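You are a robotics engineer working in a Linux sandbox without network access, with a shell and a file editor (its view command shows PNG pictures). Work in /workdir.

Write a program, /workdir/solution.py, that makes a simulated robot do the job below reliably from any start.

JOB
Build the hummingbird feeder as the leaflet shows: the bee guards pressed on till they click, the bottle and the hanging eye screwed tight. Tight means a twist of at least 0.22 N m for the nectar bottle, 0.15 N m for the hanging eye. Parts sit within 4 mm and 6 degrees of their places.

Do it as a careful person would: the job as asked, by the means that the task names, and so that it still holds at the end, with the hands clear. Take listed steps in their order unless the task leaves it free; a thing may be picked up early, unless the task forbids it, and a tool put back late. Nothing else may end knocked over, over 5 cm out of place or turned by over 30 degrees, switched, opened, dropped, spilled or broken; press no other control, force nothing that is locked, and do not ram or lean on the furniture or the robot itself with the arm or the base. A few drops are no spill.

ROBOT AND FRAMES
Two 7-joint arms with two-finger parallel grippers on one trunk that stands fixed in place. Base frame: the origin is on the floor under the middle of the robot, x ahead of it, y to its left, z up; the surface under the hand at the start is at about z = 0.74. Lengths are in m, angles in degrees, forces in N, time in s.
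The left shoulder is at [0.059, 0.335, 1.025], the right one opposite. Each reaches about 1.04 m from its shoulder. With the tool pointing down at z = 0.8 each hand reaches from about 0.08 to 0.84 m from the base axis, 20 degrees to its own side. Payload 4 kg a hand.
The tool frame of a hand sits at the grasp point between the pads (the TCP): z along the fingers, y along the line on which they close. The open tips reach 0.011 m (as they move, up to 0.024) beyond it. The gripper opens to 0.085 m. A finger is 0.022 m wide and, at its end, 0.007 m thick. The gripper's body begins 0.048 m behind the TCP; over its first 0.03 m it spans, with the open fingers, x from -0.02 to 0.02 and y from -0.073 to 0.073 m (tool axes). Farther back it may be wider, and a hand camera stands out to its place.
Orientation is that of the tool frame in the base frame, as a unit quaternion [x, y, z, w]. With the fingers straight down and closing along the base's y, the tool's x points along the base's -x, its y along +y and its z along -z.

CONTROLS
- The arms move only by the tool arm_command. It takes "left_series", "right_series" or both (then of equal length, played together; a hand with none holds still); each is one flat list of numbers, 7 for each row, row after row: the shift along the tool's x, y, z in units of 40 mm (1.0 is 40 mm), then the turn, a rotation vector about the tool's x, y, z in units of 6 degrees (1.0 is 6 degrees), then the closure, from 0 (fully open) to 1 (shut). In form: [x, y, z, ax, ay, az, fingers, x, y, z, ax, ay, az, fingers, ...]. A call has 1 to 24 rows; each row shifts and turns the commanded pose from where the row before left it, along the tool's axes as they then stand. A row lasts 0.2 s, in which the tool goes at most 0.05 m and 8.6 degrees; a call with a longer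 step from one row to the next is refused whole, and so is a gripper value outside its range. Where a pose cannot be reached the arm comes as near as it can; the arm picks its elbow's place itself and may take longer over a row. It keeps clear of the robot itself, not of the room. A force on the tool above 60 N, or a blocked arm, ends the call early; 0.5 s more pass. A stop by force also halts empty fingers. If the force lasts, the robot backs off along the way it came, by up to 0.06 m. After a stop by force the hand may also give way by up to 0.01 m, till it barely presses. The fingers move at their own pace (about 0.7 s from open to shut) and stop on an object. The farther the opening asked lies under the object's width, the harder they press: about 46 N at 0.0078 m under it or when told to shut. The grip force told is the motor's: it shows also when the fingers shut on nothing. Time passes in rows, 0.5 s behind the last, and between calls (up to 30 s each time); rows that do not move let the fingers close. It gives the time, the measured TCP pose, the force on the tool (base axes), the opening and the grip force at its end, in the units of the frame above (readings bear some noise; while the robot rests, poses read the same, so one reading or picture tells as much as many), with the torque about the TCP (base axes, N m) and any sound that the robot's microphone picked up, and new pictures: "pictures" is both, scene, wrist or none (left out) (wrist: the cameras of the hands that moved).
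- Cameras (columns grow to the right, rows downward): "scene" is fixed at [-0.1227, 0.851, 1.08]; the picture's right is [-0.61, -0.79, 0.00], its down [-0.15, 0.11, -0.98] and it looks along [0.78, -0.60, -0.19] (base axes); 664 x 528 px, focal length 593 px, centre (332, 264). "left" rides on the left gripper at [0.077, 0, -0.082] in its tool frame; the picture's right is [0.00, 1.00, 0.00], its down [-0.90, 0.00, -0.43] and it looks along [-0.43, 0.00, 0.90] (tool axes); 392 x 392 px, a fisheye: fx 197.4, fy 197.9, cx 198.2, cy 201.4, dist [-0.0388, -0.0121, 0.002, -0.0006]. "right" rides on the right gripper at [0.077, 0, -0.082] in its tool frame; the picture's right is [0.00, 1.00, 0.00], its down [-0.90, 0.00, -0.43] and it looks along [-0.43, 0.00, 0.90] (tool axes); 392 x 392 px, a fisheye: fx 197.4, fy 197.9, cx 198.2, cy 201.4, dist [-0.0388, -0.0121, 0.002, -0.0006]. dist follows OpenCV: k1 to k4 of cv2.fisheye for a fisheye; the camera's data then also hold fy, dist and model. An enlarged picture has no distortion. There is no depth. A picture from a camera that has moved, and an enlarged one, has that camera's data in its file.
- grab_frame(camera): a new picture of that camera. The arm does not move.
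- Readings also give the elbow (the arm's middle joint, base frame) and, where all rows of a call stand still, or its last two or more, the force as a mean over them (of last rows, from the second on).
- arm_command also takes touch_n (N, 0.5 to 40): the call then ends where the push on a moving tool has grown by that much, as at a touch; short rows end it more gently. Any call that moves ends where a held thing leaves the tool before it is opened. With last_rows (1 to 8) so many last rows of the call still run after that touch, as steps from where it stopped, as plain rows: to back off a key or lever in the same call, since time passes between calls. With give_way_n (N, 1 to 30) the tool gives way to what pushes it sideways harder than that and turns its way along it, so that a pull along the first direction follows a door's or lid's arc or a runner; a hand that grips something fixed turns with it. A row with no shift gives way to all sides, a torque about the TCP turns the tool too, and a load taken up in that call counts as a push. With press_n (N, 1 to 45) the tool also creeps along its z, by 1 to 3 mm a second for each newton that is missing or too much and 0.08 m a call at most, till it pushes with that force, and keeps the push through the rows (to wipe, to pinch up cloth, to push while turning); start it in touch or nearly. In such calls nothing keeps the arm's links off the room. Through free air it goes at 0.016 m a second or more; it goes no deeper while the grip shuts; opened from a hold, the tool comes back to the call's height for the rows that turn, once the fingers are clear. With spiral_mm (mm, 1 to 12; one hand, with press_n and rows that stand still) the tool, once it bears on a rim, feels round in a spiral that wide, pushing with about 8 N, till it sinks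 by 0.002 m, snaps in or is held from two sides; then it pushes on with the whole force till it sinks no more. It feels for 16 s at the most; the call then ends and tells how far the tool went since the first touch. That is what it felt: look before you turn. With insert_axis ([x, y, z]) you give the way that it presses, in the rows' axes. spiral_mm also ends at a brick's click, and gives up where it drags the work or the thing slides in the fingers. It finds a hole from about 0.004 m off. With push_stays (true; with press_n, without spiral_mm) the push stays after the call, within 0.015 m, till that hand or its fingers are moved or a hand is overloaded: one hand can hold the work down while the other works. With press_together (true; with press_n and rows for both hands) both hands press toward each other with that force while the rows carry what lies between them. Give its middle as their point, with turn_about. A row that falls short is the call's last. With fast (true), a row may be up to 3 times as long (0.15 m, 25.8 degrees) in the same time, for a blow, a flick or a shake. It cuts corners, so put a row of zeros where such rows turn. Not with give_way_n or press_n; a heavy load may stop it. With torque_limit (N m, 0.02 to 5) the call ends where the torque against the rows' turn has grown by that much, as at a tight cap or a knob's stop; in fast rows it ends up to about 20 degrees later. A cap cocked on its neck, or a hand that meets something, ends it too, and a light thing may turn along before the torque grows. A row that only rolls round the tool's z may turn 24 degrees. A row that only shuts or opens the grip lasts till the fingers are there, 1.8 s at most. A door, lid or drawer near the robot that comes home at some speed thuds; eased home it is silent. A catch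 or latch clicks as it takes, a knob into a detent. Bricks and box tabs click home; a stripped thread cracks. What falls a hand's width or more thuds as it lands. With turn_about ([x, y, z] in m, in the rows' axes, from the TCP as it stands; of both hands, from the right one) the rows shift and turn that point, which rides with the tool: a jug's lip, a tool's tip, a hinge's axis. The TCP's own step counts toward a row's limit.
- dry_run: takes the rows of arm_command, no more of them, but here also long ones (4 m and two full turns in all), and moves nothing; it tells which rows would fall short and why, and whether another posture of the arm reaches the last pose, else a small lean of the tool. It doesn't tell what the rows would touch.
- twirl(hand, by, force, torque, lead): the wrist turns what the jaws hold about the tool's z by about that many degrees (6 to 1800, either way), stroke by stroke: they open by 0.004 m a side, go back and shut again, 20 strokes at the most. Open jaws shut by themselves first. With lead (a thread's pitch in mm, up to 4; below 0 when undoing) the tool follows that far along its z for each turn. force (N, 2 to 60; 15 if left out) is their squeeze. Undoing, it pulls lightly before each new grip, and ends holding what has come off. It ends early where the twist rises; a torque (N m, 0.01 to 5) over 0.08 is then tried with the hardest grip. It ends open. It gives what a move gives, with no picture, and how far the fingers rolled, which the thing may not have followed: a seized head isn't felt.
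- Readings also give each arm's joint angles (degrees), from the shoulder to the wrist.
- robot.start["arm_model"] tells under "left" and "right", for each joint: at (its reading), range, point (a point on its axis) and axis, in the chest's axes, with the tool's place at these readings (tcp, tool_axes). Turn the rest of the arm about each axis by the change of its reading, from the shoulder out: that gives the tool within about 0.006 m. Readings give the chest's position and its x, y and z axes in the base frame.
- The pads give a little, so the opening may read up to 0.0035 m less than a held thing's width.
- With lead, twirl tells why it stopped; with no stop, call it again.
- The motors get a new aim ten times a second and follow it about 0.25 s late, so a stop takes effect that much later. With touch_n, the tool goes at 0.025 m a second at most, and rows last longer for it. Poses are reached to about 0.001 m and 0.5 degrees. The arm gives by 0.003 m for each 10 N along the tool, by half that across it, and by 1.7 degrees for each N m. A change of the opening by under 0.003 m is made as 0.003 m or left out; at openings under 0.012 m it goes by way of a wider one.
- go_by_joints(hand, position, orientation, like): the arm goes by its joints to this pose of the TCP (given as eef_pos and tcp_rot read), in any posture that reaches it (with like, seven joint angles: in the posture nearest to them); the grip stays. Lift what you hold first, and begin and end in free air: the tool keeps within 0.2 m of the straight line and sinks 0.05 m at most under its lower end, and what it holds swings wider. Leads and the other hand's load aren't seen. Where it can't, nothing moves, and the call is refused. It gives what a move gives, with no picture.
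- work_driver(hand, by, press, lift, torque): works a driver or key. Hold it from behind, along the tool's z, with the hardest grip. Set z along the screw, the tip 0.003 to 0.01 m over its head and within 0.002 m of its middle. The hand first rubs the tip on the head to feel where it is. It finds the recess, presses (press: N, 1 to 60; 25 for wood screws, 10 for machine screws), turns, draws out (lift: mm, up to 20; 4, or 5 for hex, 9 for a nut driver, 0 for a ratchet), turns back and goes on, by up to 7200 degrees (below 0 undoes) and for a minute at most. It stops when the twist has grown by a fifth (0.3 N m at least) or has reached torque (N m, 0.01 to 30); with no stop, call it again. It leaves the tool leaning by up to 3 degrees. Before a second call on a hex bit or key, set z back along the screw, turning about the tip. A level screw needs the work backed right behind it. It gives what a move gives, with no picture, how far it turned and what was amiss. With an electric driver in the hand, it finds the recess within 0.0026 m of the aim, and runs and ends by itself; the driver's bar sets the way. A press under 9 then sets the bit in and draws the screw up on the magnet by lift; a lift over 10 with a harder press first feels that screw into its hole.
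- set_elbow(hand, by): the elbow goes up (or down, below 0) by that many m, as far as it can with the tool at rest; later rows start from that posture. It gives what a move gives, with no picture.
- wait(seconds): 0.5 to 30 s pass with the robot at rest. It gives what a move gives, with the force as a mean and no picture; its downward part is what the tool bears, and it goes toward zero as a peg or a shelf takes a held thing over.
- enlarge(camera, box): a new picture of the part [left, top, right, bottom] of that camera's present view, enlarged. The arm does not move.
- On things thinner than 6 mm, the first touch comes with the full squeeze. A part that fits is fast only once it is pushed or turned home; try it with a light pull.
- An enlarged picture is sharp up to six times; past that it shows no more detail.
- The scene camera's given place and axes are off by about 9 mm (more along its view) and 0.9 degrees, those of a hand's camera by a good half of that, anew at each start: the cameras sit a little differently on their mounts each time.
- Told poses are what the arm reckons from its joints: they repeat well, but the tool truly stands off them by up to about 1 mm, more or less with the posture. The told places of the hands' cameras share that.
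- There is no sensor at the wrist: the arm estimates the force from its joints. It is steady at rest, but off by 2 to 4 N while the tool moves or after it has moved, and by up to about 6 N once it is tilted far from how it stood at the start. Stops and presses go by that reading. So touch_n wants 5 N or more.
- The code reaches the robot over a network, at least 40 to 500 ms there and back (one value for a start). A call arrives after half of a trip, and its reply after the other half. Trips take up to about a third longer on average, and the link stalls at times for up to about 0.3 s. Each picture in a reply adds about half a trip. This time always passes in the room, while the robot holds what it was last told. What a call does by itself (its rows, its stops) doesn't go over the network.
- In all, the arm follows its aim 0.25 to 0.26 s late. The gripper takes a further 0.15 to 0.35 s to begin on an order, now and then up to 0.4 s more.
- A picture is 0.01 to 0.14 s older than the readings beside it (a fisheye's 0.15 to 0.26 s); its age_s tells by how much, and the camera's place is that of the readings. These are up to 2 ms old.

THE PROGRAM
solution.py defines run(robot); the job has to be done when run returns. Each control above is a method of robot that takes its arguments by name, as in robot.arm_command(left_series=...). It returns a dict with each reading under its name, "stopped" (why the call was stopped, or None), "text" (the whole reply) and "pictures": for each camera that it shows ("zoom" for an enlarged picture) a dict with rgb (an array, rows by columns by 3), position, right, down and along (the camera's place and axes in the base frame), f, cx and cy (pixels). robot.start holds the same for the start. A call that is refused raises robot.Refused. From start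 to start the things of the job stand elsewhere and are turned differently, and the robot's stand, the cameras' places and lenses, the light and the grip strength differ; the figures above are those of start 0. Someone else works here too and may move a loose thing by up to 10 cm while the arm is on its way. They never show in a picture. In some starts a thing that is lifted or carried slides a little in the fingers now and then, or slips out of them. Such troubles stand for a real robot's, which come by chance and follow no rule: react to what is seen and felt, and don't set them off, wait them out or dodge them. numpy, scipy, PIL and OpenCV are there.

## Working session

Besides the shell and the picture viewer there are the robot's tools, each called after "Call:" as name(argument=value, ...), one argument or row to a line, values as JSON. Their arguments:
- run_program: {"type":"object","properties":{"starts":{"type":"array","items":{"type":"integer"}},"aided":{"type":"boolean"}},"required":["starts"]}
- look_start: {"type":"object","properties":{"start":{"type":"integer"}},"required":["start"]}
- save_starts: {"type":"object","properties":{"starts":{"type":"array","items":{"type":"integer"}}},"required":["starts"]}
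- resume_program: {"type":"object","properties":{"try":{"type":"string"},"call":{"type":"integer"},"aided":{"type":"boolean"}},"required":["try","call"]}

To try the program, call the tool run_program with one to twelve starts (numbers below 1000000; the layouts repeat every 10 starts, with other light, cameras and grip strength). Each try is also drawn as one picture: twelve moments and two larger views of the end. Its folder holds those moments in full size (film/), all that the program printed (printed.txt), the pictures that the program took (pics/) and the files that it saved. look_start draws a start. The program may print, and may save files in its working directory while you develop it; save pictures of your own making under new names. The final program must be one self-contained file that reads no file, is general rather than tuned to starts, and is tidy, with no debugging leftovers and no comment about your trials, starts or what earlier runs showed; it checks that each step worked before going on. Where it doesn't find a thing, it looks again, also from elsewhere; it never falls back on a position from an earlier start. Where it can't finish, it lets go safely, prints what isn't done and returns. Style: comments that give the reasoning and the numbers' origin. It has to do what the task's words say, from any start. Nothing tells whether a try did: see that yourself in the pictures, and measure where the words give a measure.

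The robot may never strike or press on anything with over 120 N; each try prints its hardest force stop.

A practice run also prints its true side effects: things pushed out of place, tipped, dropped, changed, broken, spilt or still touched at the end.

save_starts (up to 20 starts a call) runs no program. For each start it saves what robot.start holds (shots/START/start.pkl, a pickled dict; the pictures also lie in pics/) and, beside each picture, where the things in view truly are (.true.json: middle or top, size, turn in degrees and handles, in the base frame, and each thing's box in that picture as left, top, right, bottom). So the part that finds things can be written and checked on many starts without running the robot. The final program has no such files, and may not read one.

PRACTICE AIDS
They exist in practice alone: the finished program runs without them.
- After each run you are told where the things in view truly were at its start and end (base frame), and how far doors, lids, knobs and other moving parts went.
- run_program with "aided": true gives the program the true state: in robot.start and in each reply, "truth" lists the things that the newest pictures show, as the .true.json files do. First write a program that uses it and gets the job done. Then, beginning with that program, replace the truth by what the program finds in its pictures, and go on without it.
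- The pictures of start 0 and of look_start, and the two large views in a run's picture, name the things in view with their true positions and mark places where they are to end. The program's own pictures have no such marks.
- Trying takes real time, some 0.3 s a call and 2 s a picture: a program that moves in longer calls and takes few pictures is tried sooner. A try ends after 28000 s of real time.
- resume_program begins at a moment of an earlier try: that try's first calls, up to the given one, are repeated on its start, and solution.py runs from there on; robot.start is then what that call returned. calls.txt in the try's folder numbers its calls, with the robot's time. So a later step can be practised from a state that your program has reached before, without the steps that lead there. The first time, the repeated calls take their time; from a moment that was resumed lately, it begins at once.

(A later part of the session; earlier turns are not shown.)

View /tmp/m1.png

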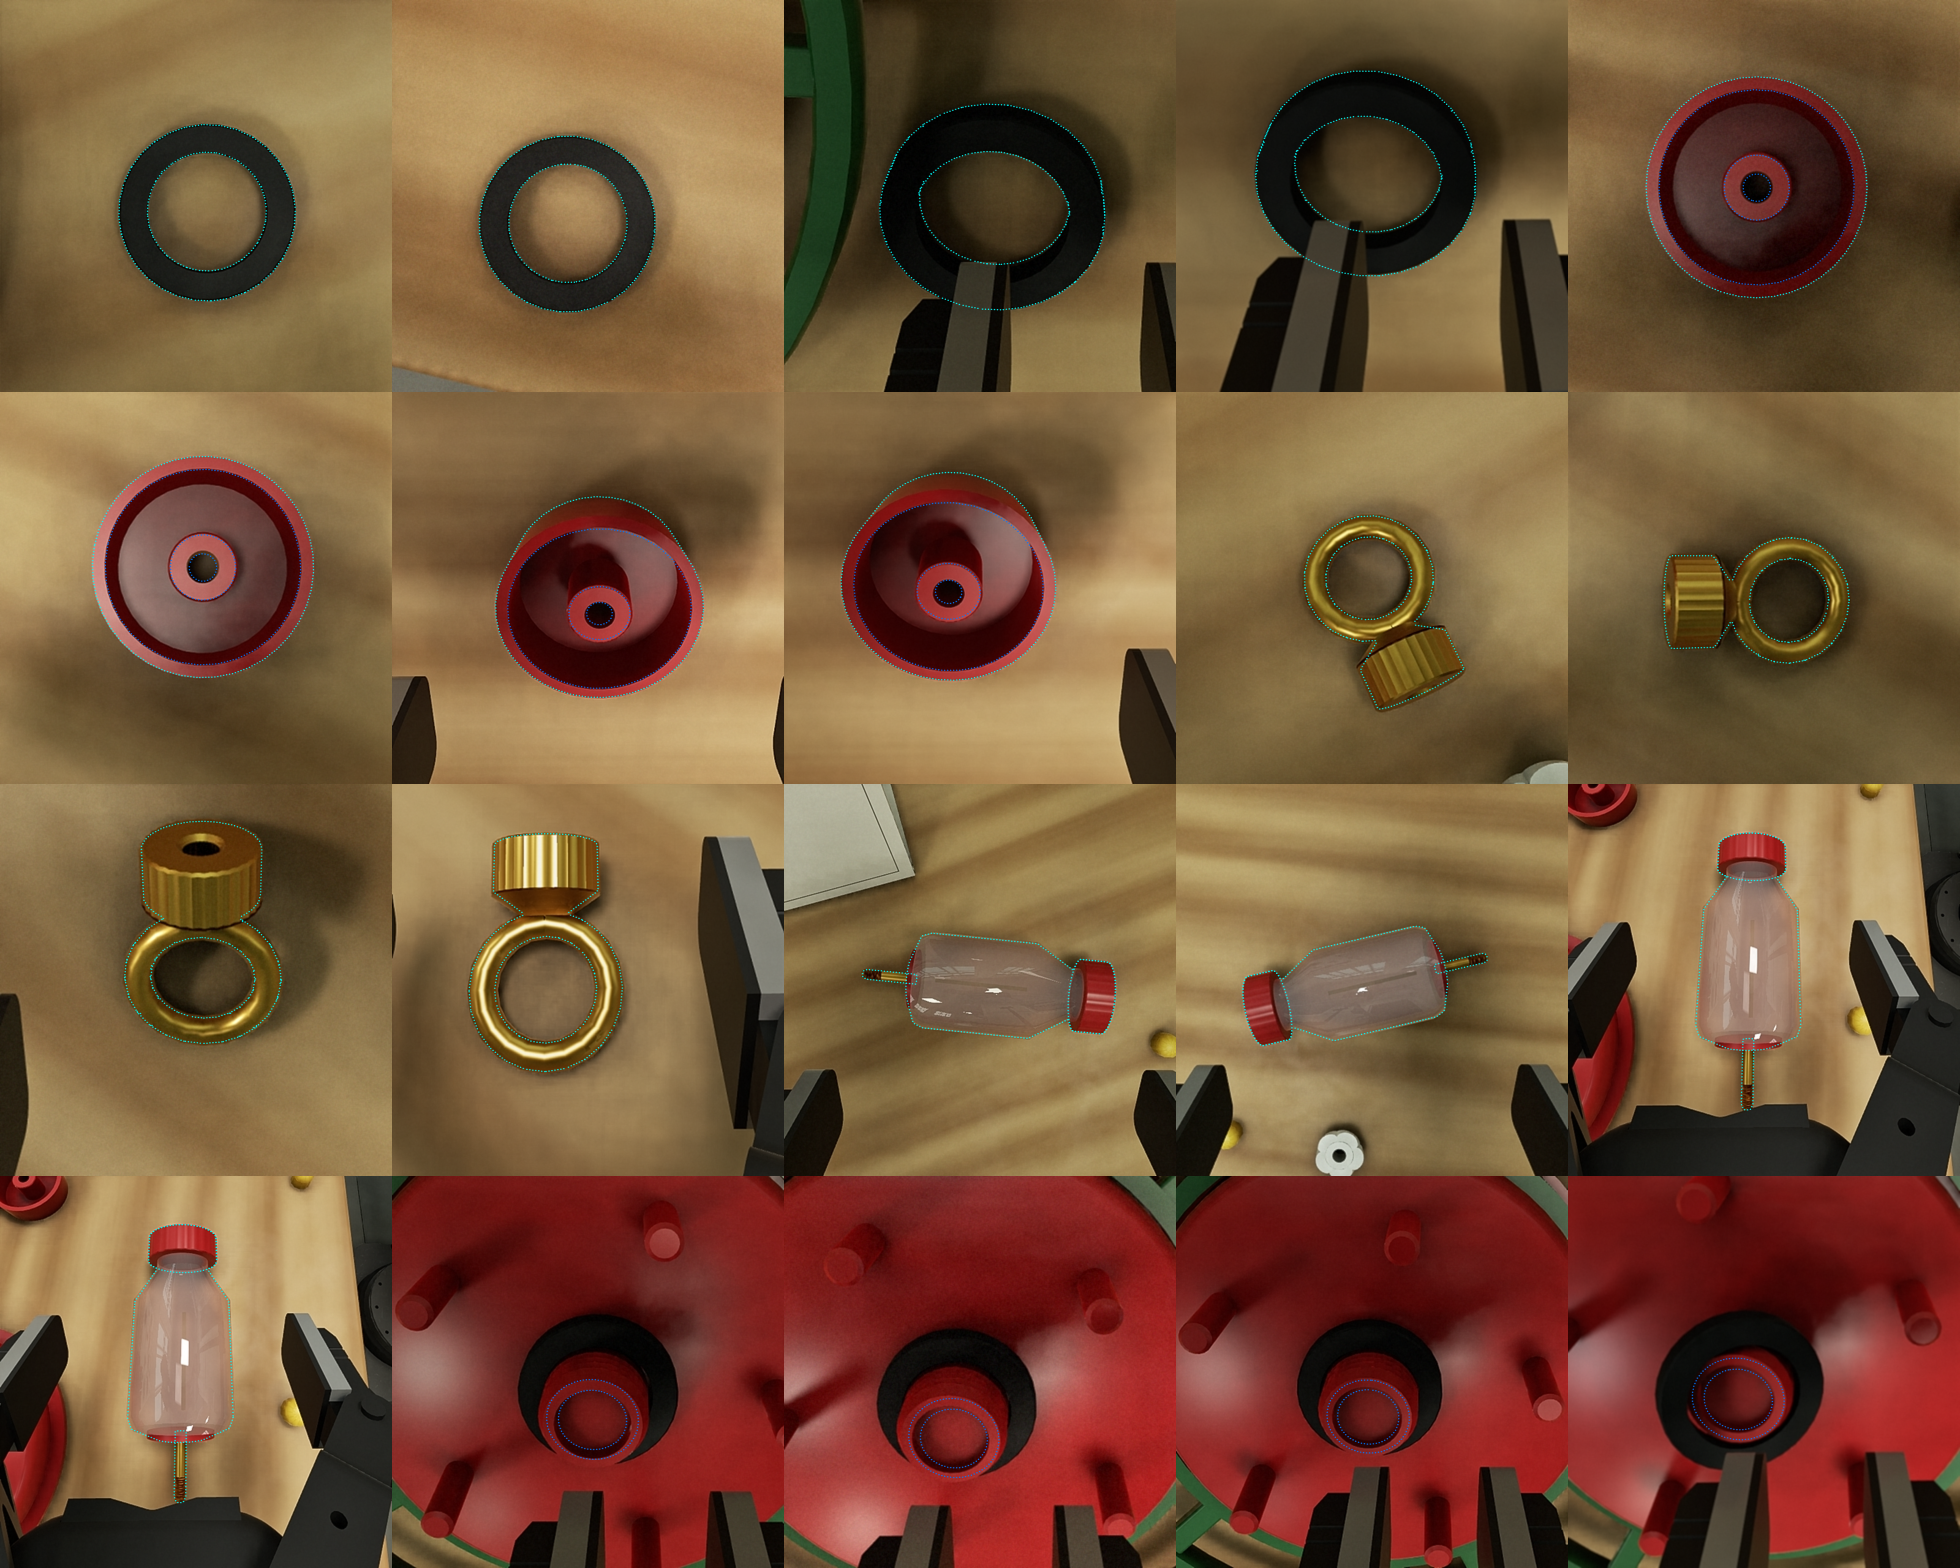

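```bash
cd /workdir; ls; ls src dev runs | head -120; wc -l src/*; cat src/1_base.py src/2_shapes.py
```

```text
dev
mont.py
pics
runs
shots
solution.py
src
start0
truth.py
dev:
core0.py
data.py
exp1.py
exp2.py
exp3.py
exp4.py
exp5.py
exp6.py
exp7.py
explib.py
explib2.py
explib3.py
lg.py
lg2.py
probe1.py
probe2.py
shapefit.py
t_cal.py
t_fl.py
t_sh.py
t_sh2.py
vt.py

runs:
002_start6
003_start0
004_start2
004_start3
004_start7
004_start8
005_start0
005_start1
005_start7
005_start9
006_start0
006_start10
006_start20
007_start0
007_start10
007_start20
007_start30
008_start0
008_start10
008_start20
008_start30
009_start0
009_start10
009_start20
009_start30
010_start0
010_start10
010_start20
010_start30
011_start40
011_start41
011_start42
011_start43
011_start44
011_start45
011_start46
011_start47
011_start48
011_start49

src:
1_base.py
2_shapes.py
3_vision.py
   92 src/1_base.py
   50 src/2_shapes.py
  260 src/3_vision.py
  402 total
"""Builds the hummingbird feeder in the leaflet's order.

The hand cameras find each part by its colour and fit its outline to it. The
part in the fingers and the place it goes to are measured in the same picture,
and every step is checked by eye or by feel before the next one begins.
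Lengths are in m and angles in degrees, unless marked as mm.
"""
from dataclasses import dataclass, field

import cv2
import numpy as np
from scipy.spatial.transform import Rotation

MM = 1e-3
UP = np.array([0.0, 0.0, 1.0])
FLAT = np.array([1.0, 1.0, 0.0])


class Trouble(Exception):
    """A step did not go as planned; the job looks again and retries it."""


# ---------------------------------------------------------------- geometry

def spin(vector):
    """Rotation matrix of a rotation vector in degrees."""
    return cv2.Rodrigues(np.radians(np.asarray(vector, float)))[0]


def turn_of(R):
    """Rotation vector of a rotation matrix, in degrees."""
    return np.degrees(Rotation.from_matrix(R).as_rotvec())


def level(azimuth):
    """The level unit vector with that azimuth."""
    return np.array([np.cos(np.radians(azimuth)), np.sin(np.radians(azimuth)), 0.0])


def azimuth(vector):
    return np.degrees(np.arctan2(vector[1], vector[0]))


def nearest(angle, to, period=360):
    """The angle plus that multiple of the period which brings it nearest to another."""
    return to + (angle - to + period / 2) % period - period / 2


def apart(a, b):
    """Distance as seen from above."""
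    return float(np.hypot(a[0] - b[0], a[1] - b[1]))


def ramp(value, low, high):
    return np.clip((value - low) / (high - low), 0, 1)


@dataclass
class Pose:
    p: np.ndarray
    R: np.ndarray = field(default_factory=lambda: np.eye(3))

    def __matmul__(self, other):
        return Pose(self.p + self.R @ other.p, self.R @ other.R)

    def __add__(self, shift):
        return Pose(self.p + shift, self.R)

    def __call__(self, points):
        return np.asarray(points) @ self.R.T + self.p

    def inverse(self):
        return Pose(-self.R.T @ self.p, self.R.T)

    def nudged(self, step):
        """Shifted by step[:3] and turned about its own origin by step[3:6], both in base axes."""
        return Pose(self.p + step[:3], spin(step[3:6]) @ self.R)

    @property
    def axis(self):
        return self.R[:, 2]

    @property
    def lean(self):
        """Angle between its z and the vertical."""
        return float(np.degrees(np.arccos(np.clip(self.R[2, 2], -1, 1))))

    @property
    def yaw(self):
        return azimuth(self.R[:, 0])


# ------------------------------------------------------------------ shapes
# Sizes in mm, measured on close pictures of the parts. A part's frame has its
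# origin in the middle of its foot and z along its axis, as it sits on the feeder.

def lathe(profile, at=(0, 0), sides=24):
    """Corners of a convex turned solid; the profile holds (radius, height) pairs."""
    angles = np.arange(sides) * 2 * np.pi / sides
    return np.array([[at[0] + r * np.cos(a), at[1] + r * np.sin(a), z]
                     for r, z in profile for a in angles]) * MM


def hoop(section, sides=32):
    """A ring with that cross-section, cut into convex wedges."""
    rims = lathe(section, sides=sides).reshape(len(section), sides, 3)
    return [np.vstack([rims[:, k - 1], rims[:, k]]) for k in range(sides)]


def box(xs, ys, zs):
    return np.array([[x, y, z] for x in xs for y in ys for z in zs]) * MM


def tube(radius, middle, height):
    """Cross-section of a round tube, for hoop()."""
    return [(middle + radius * np.cos(a), height + radius * np.sin(a)) for a in np.arange(12) * np.pi / 6]


def fives(radius):
    """Five places on a circle, the first one on the x axis."""
    return [radius * level(72 * k)[:2] for k in range(5)]


@dataclass
class Shape:
    solids: dict                                  # colour -> convex solids of that colour
    creases: list = field(default_factory=list)   # (x, y, z, radius): rims that show only by their shading
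    period: float = 0                             # it looks the same after this turn; 0 if it is round


POST_CIRCLE, POST_RADIUS, POST_TOP = 46.0, 4.0, 54.0
DECK, NECK_TOP = 30.0, 50.0
P = dict(dp=8.3, rp=7.7, zp=9.5, zt=14, rh=4.65, g0=8, g1=7, g2=6.5, g3=12, g4=3.5, g5=15)


def flower(P=P):
    return Shape({'white': [lathe([(9.6, 0), (9.6, P['zt'])])]
                  + [lathe([(P['rp'], P['zp']), (P['rp'], P['zt'])], at) for at in fives(P['dp'])]},
                 [(0, 0, P['zt'], P['rh'])], 72)


FLOWER = flower()
```

```bash
cd /workdir; cat src/3_vision.py; cat dev/vt.py dev/data.py
```

```text
# ------------------------------------------------------------------ vision

class View:
    """One picture of a hand camera, with the camera's corrected place."""

    def __init__(self, picture, tool, opening, mount, cast):
        self.picture, self.tool, self.opening = picture, tool, opening
        self.size = np.array(picture['rgb'].shape[1::-1])
        self.focal = np.array([picture['f'], picture.get('fy', picture['f'])])
        self.middle = np.array([picture['cx'], picture['cy']])
        self.lens = picture['dist'] if picture.get('model') == 'fisheye' else None
        self.mount(mount)
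        self.smooth = cv2.GaussianBlur(picture['rgb'].astype(np.float32), (0, 0), 0.8)
        # Ratios of the channels hardly change in the hand's shadow. The 4 keeps noise in the dark small.
        log = np.log(self.smooth + 4)
        self.redness = log[..., 0] - log[..., 1] - cast[0]
        self.yellowness = log[..., 1] - log[..., 2] - cast[1]
        self.tints = {}
        self.hidden = np.zeros(self.size[::-1], np.uint8)

    def mount(self, error):
        """Corrects the told place of the camera by a shift and a turn in the tool's axes."""
        told = np.array([self.picture[name] for name in ('right', 'down', 'along')])
        self.eye = self.picture['position'] + self.tool.R @ error[:3]
        self.axes = told @ spin(self.tool.R @ error[3:]).T

    def project(self, points):
        d = (np.asarray(points) - self.eye) @ self.axes.T
        if self.lens is None:
            return d[..., :2] / np.maximum(d[..., 2:], 0.005) * self.focal + self.middle
        side = np.linalg.norm(d[..., :2], axis=-1, keepdims=True) + 1e-12
        angle = np.arctan2(side, d[..., 2:])
        bent = angle * np.polyval([*self.lens[::-1], 1], angle ** 2)
        return d[..., :2] / side * bent * self.focal + self.middle

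    def meet(self, pixels, height):
        """Where the rays through these pixels of an enlargement reach that height."""
        flat = (np.asarray(pixels, float) - self.middle) / self.focal
        rays = flat @ self.axes[:2] + self.axes[2]
        return self.eye + rays * (height - self.eye[2]) / np.minimum(rays[..., 2:], -1e-3)

    def scale(self, point):
        """Pixels per metre at that point."""
        step = self.project([point, point + self.axes[0] * MM, point + self.axes[1] * MM])
        return float(np.linalg.norm(step[1:] - step[0], axis=1).mean() / MM)

    def tint(self, colour):
        """How well each pixel fits that colour: about 0 on wood, about 1 on the part."""
        if colour not in self.tints:
            # (redness, yellowness): wood (0.21, 0.48), white (0.05, 0.1), red (over 0.8, 0.05),
            # yellow and brass (0.3, over 1), green (under -0.2, 0.4), the bottle's wall (0.3, 0.15).
            a, b, rgb = self.redness, self.yellowness, self.smooth
            tint = {
                'red': lambda: (a - 0.4 * b - 0.15) / 0.5,
                'yellow': lambda: (b + 1.5 * np.minimum(a, 0) - 0.58) / 0.5,
                'green': lambda: (0.15 - a) / 0.35,
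                'white': lambda: (0.44 - np.hypot(a - 0.05, b - 0.08)) / 0.3 * ramp(rgb[..., 2], 25, 45),
                'black': lambda: np.log(100 / (rgb[..., 0] + 8)) / 0.7,
                'clear': lambda: (0.42 - b) / 0.2,
                'wood': lambda: (0.24 - np.hypot(a - 0.22, (b - 0.52) * 0.8)) / 0.1,
                'shade': lambda: np.log(rgb.sum(axis=2) + 90) / 0.1,
            }[colour]().astype(np.float32)
            self.tints[colour] = tint if colour in ('shade', 'black') else np.clip(tint, -0.2, 1.6)
        return self.tints[colour]

    def paint(self, solids, pose, grow=0):
        """Mask of the solids at that pose, grown by so many pixels."""
        mask = np.zeros_like(self.hidden)
        for solid in solids:
            hull = cv2.convexHull(np.clip(self.project(pose(solid)) * 16, -1e5, 1e5).astype(np.int32))
            cv2.fillConvexPoly(mask, hull, 1, shift=4)
        return cv2.dilate(mask, np.ones((2 * grow + 1,) * 2, np.uint8)) if grow else mask

    def sees(self, pixels):
        """Whether these pixels lie in the picture and are not hidden by the hand."""
        inside = np.all((pixels > 2) & (pixels < self.size - 3), axis=-1)
        return inside & (pick(self.hidden, pixels) == 0)


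def pick(image, pixels):
    """The image's values at the nearest pixels."""
    column = np.clip(np.rint(pixels[..., 0]).astype(int), 0, image.shape[1] - 1)
    row = np.clip(np.rint(pixels[..., 1]).astype(int), 0, image.shape[0] - 1)
    return image[row, column]


@dataclass
class Contour:
    colour: str
    points: np.ndarray     # in the part's frame
    pixels: np.ndarray
    normals: np.ndarray    # in the picture, pointing out of the part

    def __getitem__(self, keep):
        return Contour(self.colour, self.points[keep], self.pixels[keep], self.normals[keep])


def outline(view, shape, pose, spacing=4.0):
    """The visible silhouette of each colour of the shape, and its creases, as points about so many pixels apart."""
    groups = [(colour, solids, True) for colour, solids in shape.solids.items()]
    if shape.creases:
        groups.append(('shade', [lathe([(r, z)], (x, y), 32) for x, y, z, r in shape.creases], False))
    contours = []
    for colour, solids, merge in groups:
        ends = []
        for solid in solids:
            order = cv2.convexHull(view.project(pose(solid)).astype(np.float32), returnPoints=False)[:, 0]
            ends.append(np.stack([solid[order], solid[np.roll(order, -1)]], axis=1))
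        ends = np.concatenate(ends)
        sides = np.diff(view.project(pose(ends)), axis=1)[:, 0]
        length = np.clip(np.linalg.norm(sides, axis=1), 1e-6, 500)
        run = np.cumsum(length)
        along = np.arange(spacing / 2, run[-1], spacing)
        side = np.searchsorted(run, along)
        share = ((run[side] - along) / length[side])[:, None]
        points = ends[side, 0] * share + ends[side, 1] * (1 - share)
        normals = sides[side, ::-1] * [1, -1] / length[side, None]
        contour = Contour(colour, points, view.project(pose(points)), normals)
        keep = view.sees(contour.pixels)
        if merge and len(solids) > 1:
            keep &= pick(view.paint(solids, pose), contour.pixels + 1.6 * normals) == 0
        if keep.any():
            contours.append(contour[keep])
    return contours


def drop(view, contour, pixels, gap):
    """How clearly the contour's colour ends at these pixels, from 0 to 1; a crease counts either way round."""
    tint, step = view.tint(contour.colour), gap * contour.normals[:, None]
    change = pick(tint, pixels - step) - pick(tint, pixels + step)
    return np.clip(np.abs(change) if contour.colour == 'shade' else change, 0, 1)


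def slide(view, contours, reach):
    """The shift in the picture, up to so many pixels, at which the contours fit best, and how well."""
    gap = max(1.5, reach / 10)
    steps = np.arange(-int(reach / gap), int(reach / gap) + 1) * gap
    shifts = np.stack(np.meshgrid(steps, steps), axis=-1).reshape(-1, 2)
    every = max(1, sum(len(c.pixels) for c in contours) // 150)
    thin = [c[::every] for c in contours]
    score = np.concatenate([drop(view, c, c.pixels[:, None] + shifts, gap) for c in thin]).mean(axis=0)
    best = np.argmax(score - 0.02 * np.linalg.norm(shifts, axis=1) / max(reach, 1))
    return shifts[best], score[best]


def find_edges(view, contour, reach):
    """For each contour point: how far along its normal the nearest clear edge lies, and how clear it is."""
    steps = np.arange(-np.ceil(reach) - 2, np.ceil(reach) + 3)
    where = (contour.pixels[:, None] + steps[:, None] * contour.normals[:, None]).astype(np.float32)
    profile = cv2.remap(view.tint(contour.colour), where[..., 0], where[..., 1], cv2.INTER_LINEAR,
                        borderMode=cv2.BORDER_REPLICATE)
    fall, steps = profile[:, :-2] - profile[:, 2:], steps[1:-1]
    if contour.colour == 'shade':
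        fall = np.abs(fall)
    peak = (fall[:, 1:-1] >= fall[:, :-2]) & (fall[:, 1:-1] >= fall[:, 2:])
    merit = peak * np.sqrt(np.maximum(fall[:, 1:-1], 0)) * np.exp(-0.5 * (steps[1:-1] / reach) ** 2)
    best = 1 + np.argmax(merit, axis=1)
    left, top, right = (fall[np.arange(len(fall)), best + k] for k in (-1, 0, 1))
    offset = steps[best] + np.clip(0.5 * (right - left) / np.maximum(2 * top - left - right, 1e-3), -1, 1)
    return offset, ramp(top, 0.12, 0.45) * (top >= np.maximum(left, right))


@dataclass
class Edges:
    """Edges found in one view, with the points of the shape that they belong to."""
    view: View
    points: np.ndarray
    pixels: np.ndarray
    normals: np.ndarray
    weight: np.ndarray

    def miss(self, pose):
        """Pixels by which each edge lies outside the shape at that pose."""
        return np.sum((self.pixels - self.view.project(pose(self.points))) * self.normals, axis=1)


def gather(view, contours, found):
    """Joins the contours with the (offset, weight) found for each."""
    return Edges(view, np.concatenate([c.points for c in contours]),
                 np.concatenate([c.pixels + offset[:, None] * c.normals for c, (offset, _) in zip(contours, found)]),
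                 np.concatenate([c.normals for c in contours]), np.concatenate([weight for _, weight in found]))


def settle(miss, weight, spread, start, tolerance):
    """Robust least squares: the values near zero, within their spreads, for which miss(values) is least.

    Neighbouring edge points err together, so all of them count as 25 readings good to half a pixel.
    """
    values, free = np.array(start, float), np.flatnonzero(spread)
    base = miss(values)
    slopes = np.stack([(miss(values + 0.01 * spread * (np.arange(len(spread)) == k)) - base) / 0.01
                       for k in free], axis=1)
    change = np.zeros(len(free))
    for round_ in range(5):
        left = base + slopes @ change
        trust = weight / (1 + (left / (tolerance * (3 if round_ < 2 else 1))) ** 2) ** 2 * 100 / len(weight)
        change = np.linalg.solve(slopes.T @ (slopes * trust[:, None]) + np.eye(len(free)),
                                 -slopes.T @ (base * trust) - values[free] / spread[free])
    values[free] += change * spread[free]
    return values


@dataclass
class Fit:
    pose: Pose
    support: float = 0.0   # share of the visible outline on which an edge was found
    seen: int = 0          # points of the outline that are in view
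    edges: Edges = None


def fit(view, shape, guess, reach, turns=(0,), spread=None):
    """Fits the shape to the picture, up to reach from the guess and trying these turns about the vertical.

    spread tells how freely it may shift and turn (base axes). By default it keeps its height and lean.
    """
    if spread is None:
        spread = [0.02, 0.02, 0, 0, 0, 15 if shape.period or guess.lean > 20 else 0]
    spread = np.append(spread, 0.7)   # last: pixels by which blur fattens the whole outline
    scale = view.scale(guess.p)
    tried = []
    for turn in turns:
        pose = Pose(guess.p, spin(UP * turn) @ guess.R)
        contours = outline(view, shape, pose, 6.0)
        if contours:
            tried.append((*slide(view, contours, reach * scale), pose, contours))
    if not tried:
        return Fit(guess)
    shift, _, start, contours = max(tried, key=lambda entry: entry[1])
    edges = gather(view, contours, [(c.normals @ shift, np.ones(len(c.pixels))) for c in contours])
    values = np.zeros(7)
    for search in (None, max(3.0, reach * scale / 5), 3.0, 2.0):
        if search:
            contours = outline(view, shape, start.nudged(values))
            if not contours:
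                return Fit(guess)
            edges = gather(view, contours, [find_edges(view, c, search) for c in contours])
        values = settle(lambda v: edges.miss(start.nudged(v)) - v[6], edges.weight, spread, values,
                        search / 2 if search else 100)
    pose = start.nudged(values)
    close = np.abs(edges.miss(pose) - values[6]) < max(1.2, 0.35 * MM * scale)
    return Fit(pose, float(np.mean(close * edges.weight)), len(close), edges)


def calibrate(sightings, pose, mount):
    """The camera's mount error and the part's pose that explain the edges in all views of one upright part."""
    # The mounts are off by some 5 mm and half a degree; the part's height is known to a few mm.
    spread = np.array([0.006] * 3 + [0.7] * 3 + [0.02, 0.02, 0.005, 0, 0, 10, 0.7])

    def miss(values):
        for edges in sightings:
            edges.view.mount(values[:6])
        return np.concatenate([edges.miss(pose.nudged(values[6:12])) - values[12] for edges in sightings])

    weight = np.concatenate([edges.weight for edges in sightings]) * len(sightings)
    values = np.append(mount, np.zeros(7))
    for tolerance in (100, 3, 1):
        values = settle(miss, weight, spread, values, tolerance)
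    return values[:6], pose.nudged(values[6:12]), float(np.median(np.abs(miss(values))))


import sys;sys.path.insert(0,'/workdir/dev')
from data import *
exec(''.join(open(f).read() for f in sorted(glob.glob('/workdir/src/[123]_*.py'))))
import time
def mkview(f,mount=np.zeros(6),cast=(0,0)):
    d=load(f);v=View(d['pic'],Pose(d['p'],d['R']),d['w'],np.array(mount),cast);v.d=d;return v
def truthof(v,name):
    T=[t for t in v.d['truth'] if t['name']==name]
    return min(T,key=lambda t:np.linalg.norm(v.project(np.array(t['centre']))-196))
def draw(v,items,k=2,text=''):
    im=cv2.resize(v.picture['rgb'],None,fx=k,fy=k,interpolation=cv2.INTER_CUBIC)
    hid=cv2.resize(v.hidden,None,fx=k,fy=k,interpolation=cv2.INTER_NEAREST)
    cs,_=cv2.findContours(hid,cv2.RETR_LIST,cv2.CHAIN_APPROX_NONE);cv2.drawContours(im,cs,-1,(255,0,255),1)
    for shape,pose in items:
        for c in outline(v,shape,pose,3.0):
            for u in c.pixels: cv2.circle(im,tuple(int(x) for x in (u+0.5)*k*16-8),12,(0,255,255) if c.colour!='shade' else (0,120,255),-1,cv2.LINE_AA,4)
    cv2.putText(im,text,(4,18),0,0.3*k,(255,255,255),1)
    return im
def sheet(ims,cols,out='/tmp/m1.png',w=None):
    if w: ims=[cv2.resize(i,(w,w),interpolation=cv2.INTER_AREA) for i in ims]
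    ims=list(ims)
    while len(ims)%cols: ims.append(np.zeros_like(ims[0]))
    Image.fromarray(np.vstack([np.hstack(ims[i:i+cols]) for i in range(0,len(ims),cols)])).save(out)
import glob,pickle,numpy as np
from PIL import Image
from scipy.spatial.transform import Rotation as Rot
def load(f):
    d=pickle.load(open(f[:-4]+'.pkl','rb'));d['pic']['rgb']=np.array(Image.open(f).convert('RGB'));d['file']=f
    h=d['hand']
    if h in('left','right'):
        r=d['read'];d['p']=np.array(r[h+'_eef_pos']);d['R']=Rot.from_quat(r[h+'_tcp_rot']).as_matrix();d['w']=r[h+'_opening']
    return d
def files(run,pat='*'): return sorted(glob.glob(f'runs/{run}/0*{pat}*.png'))
```

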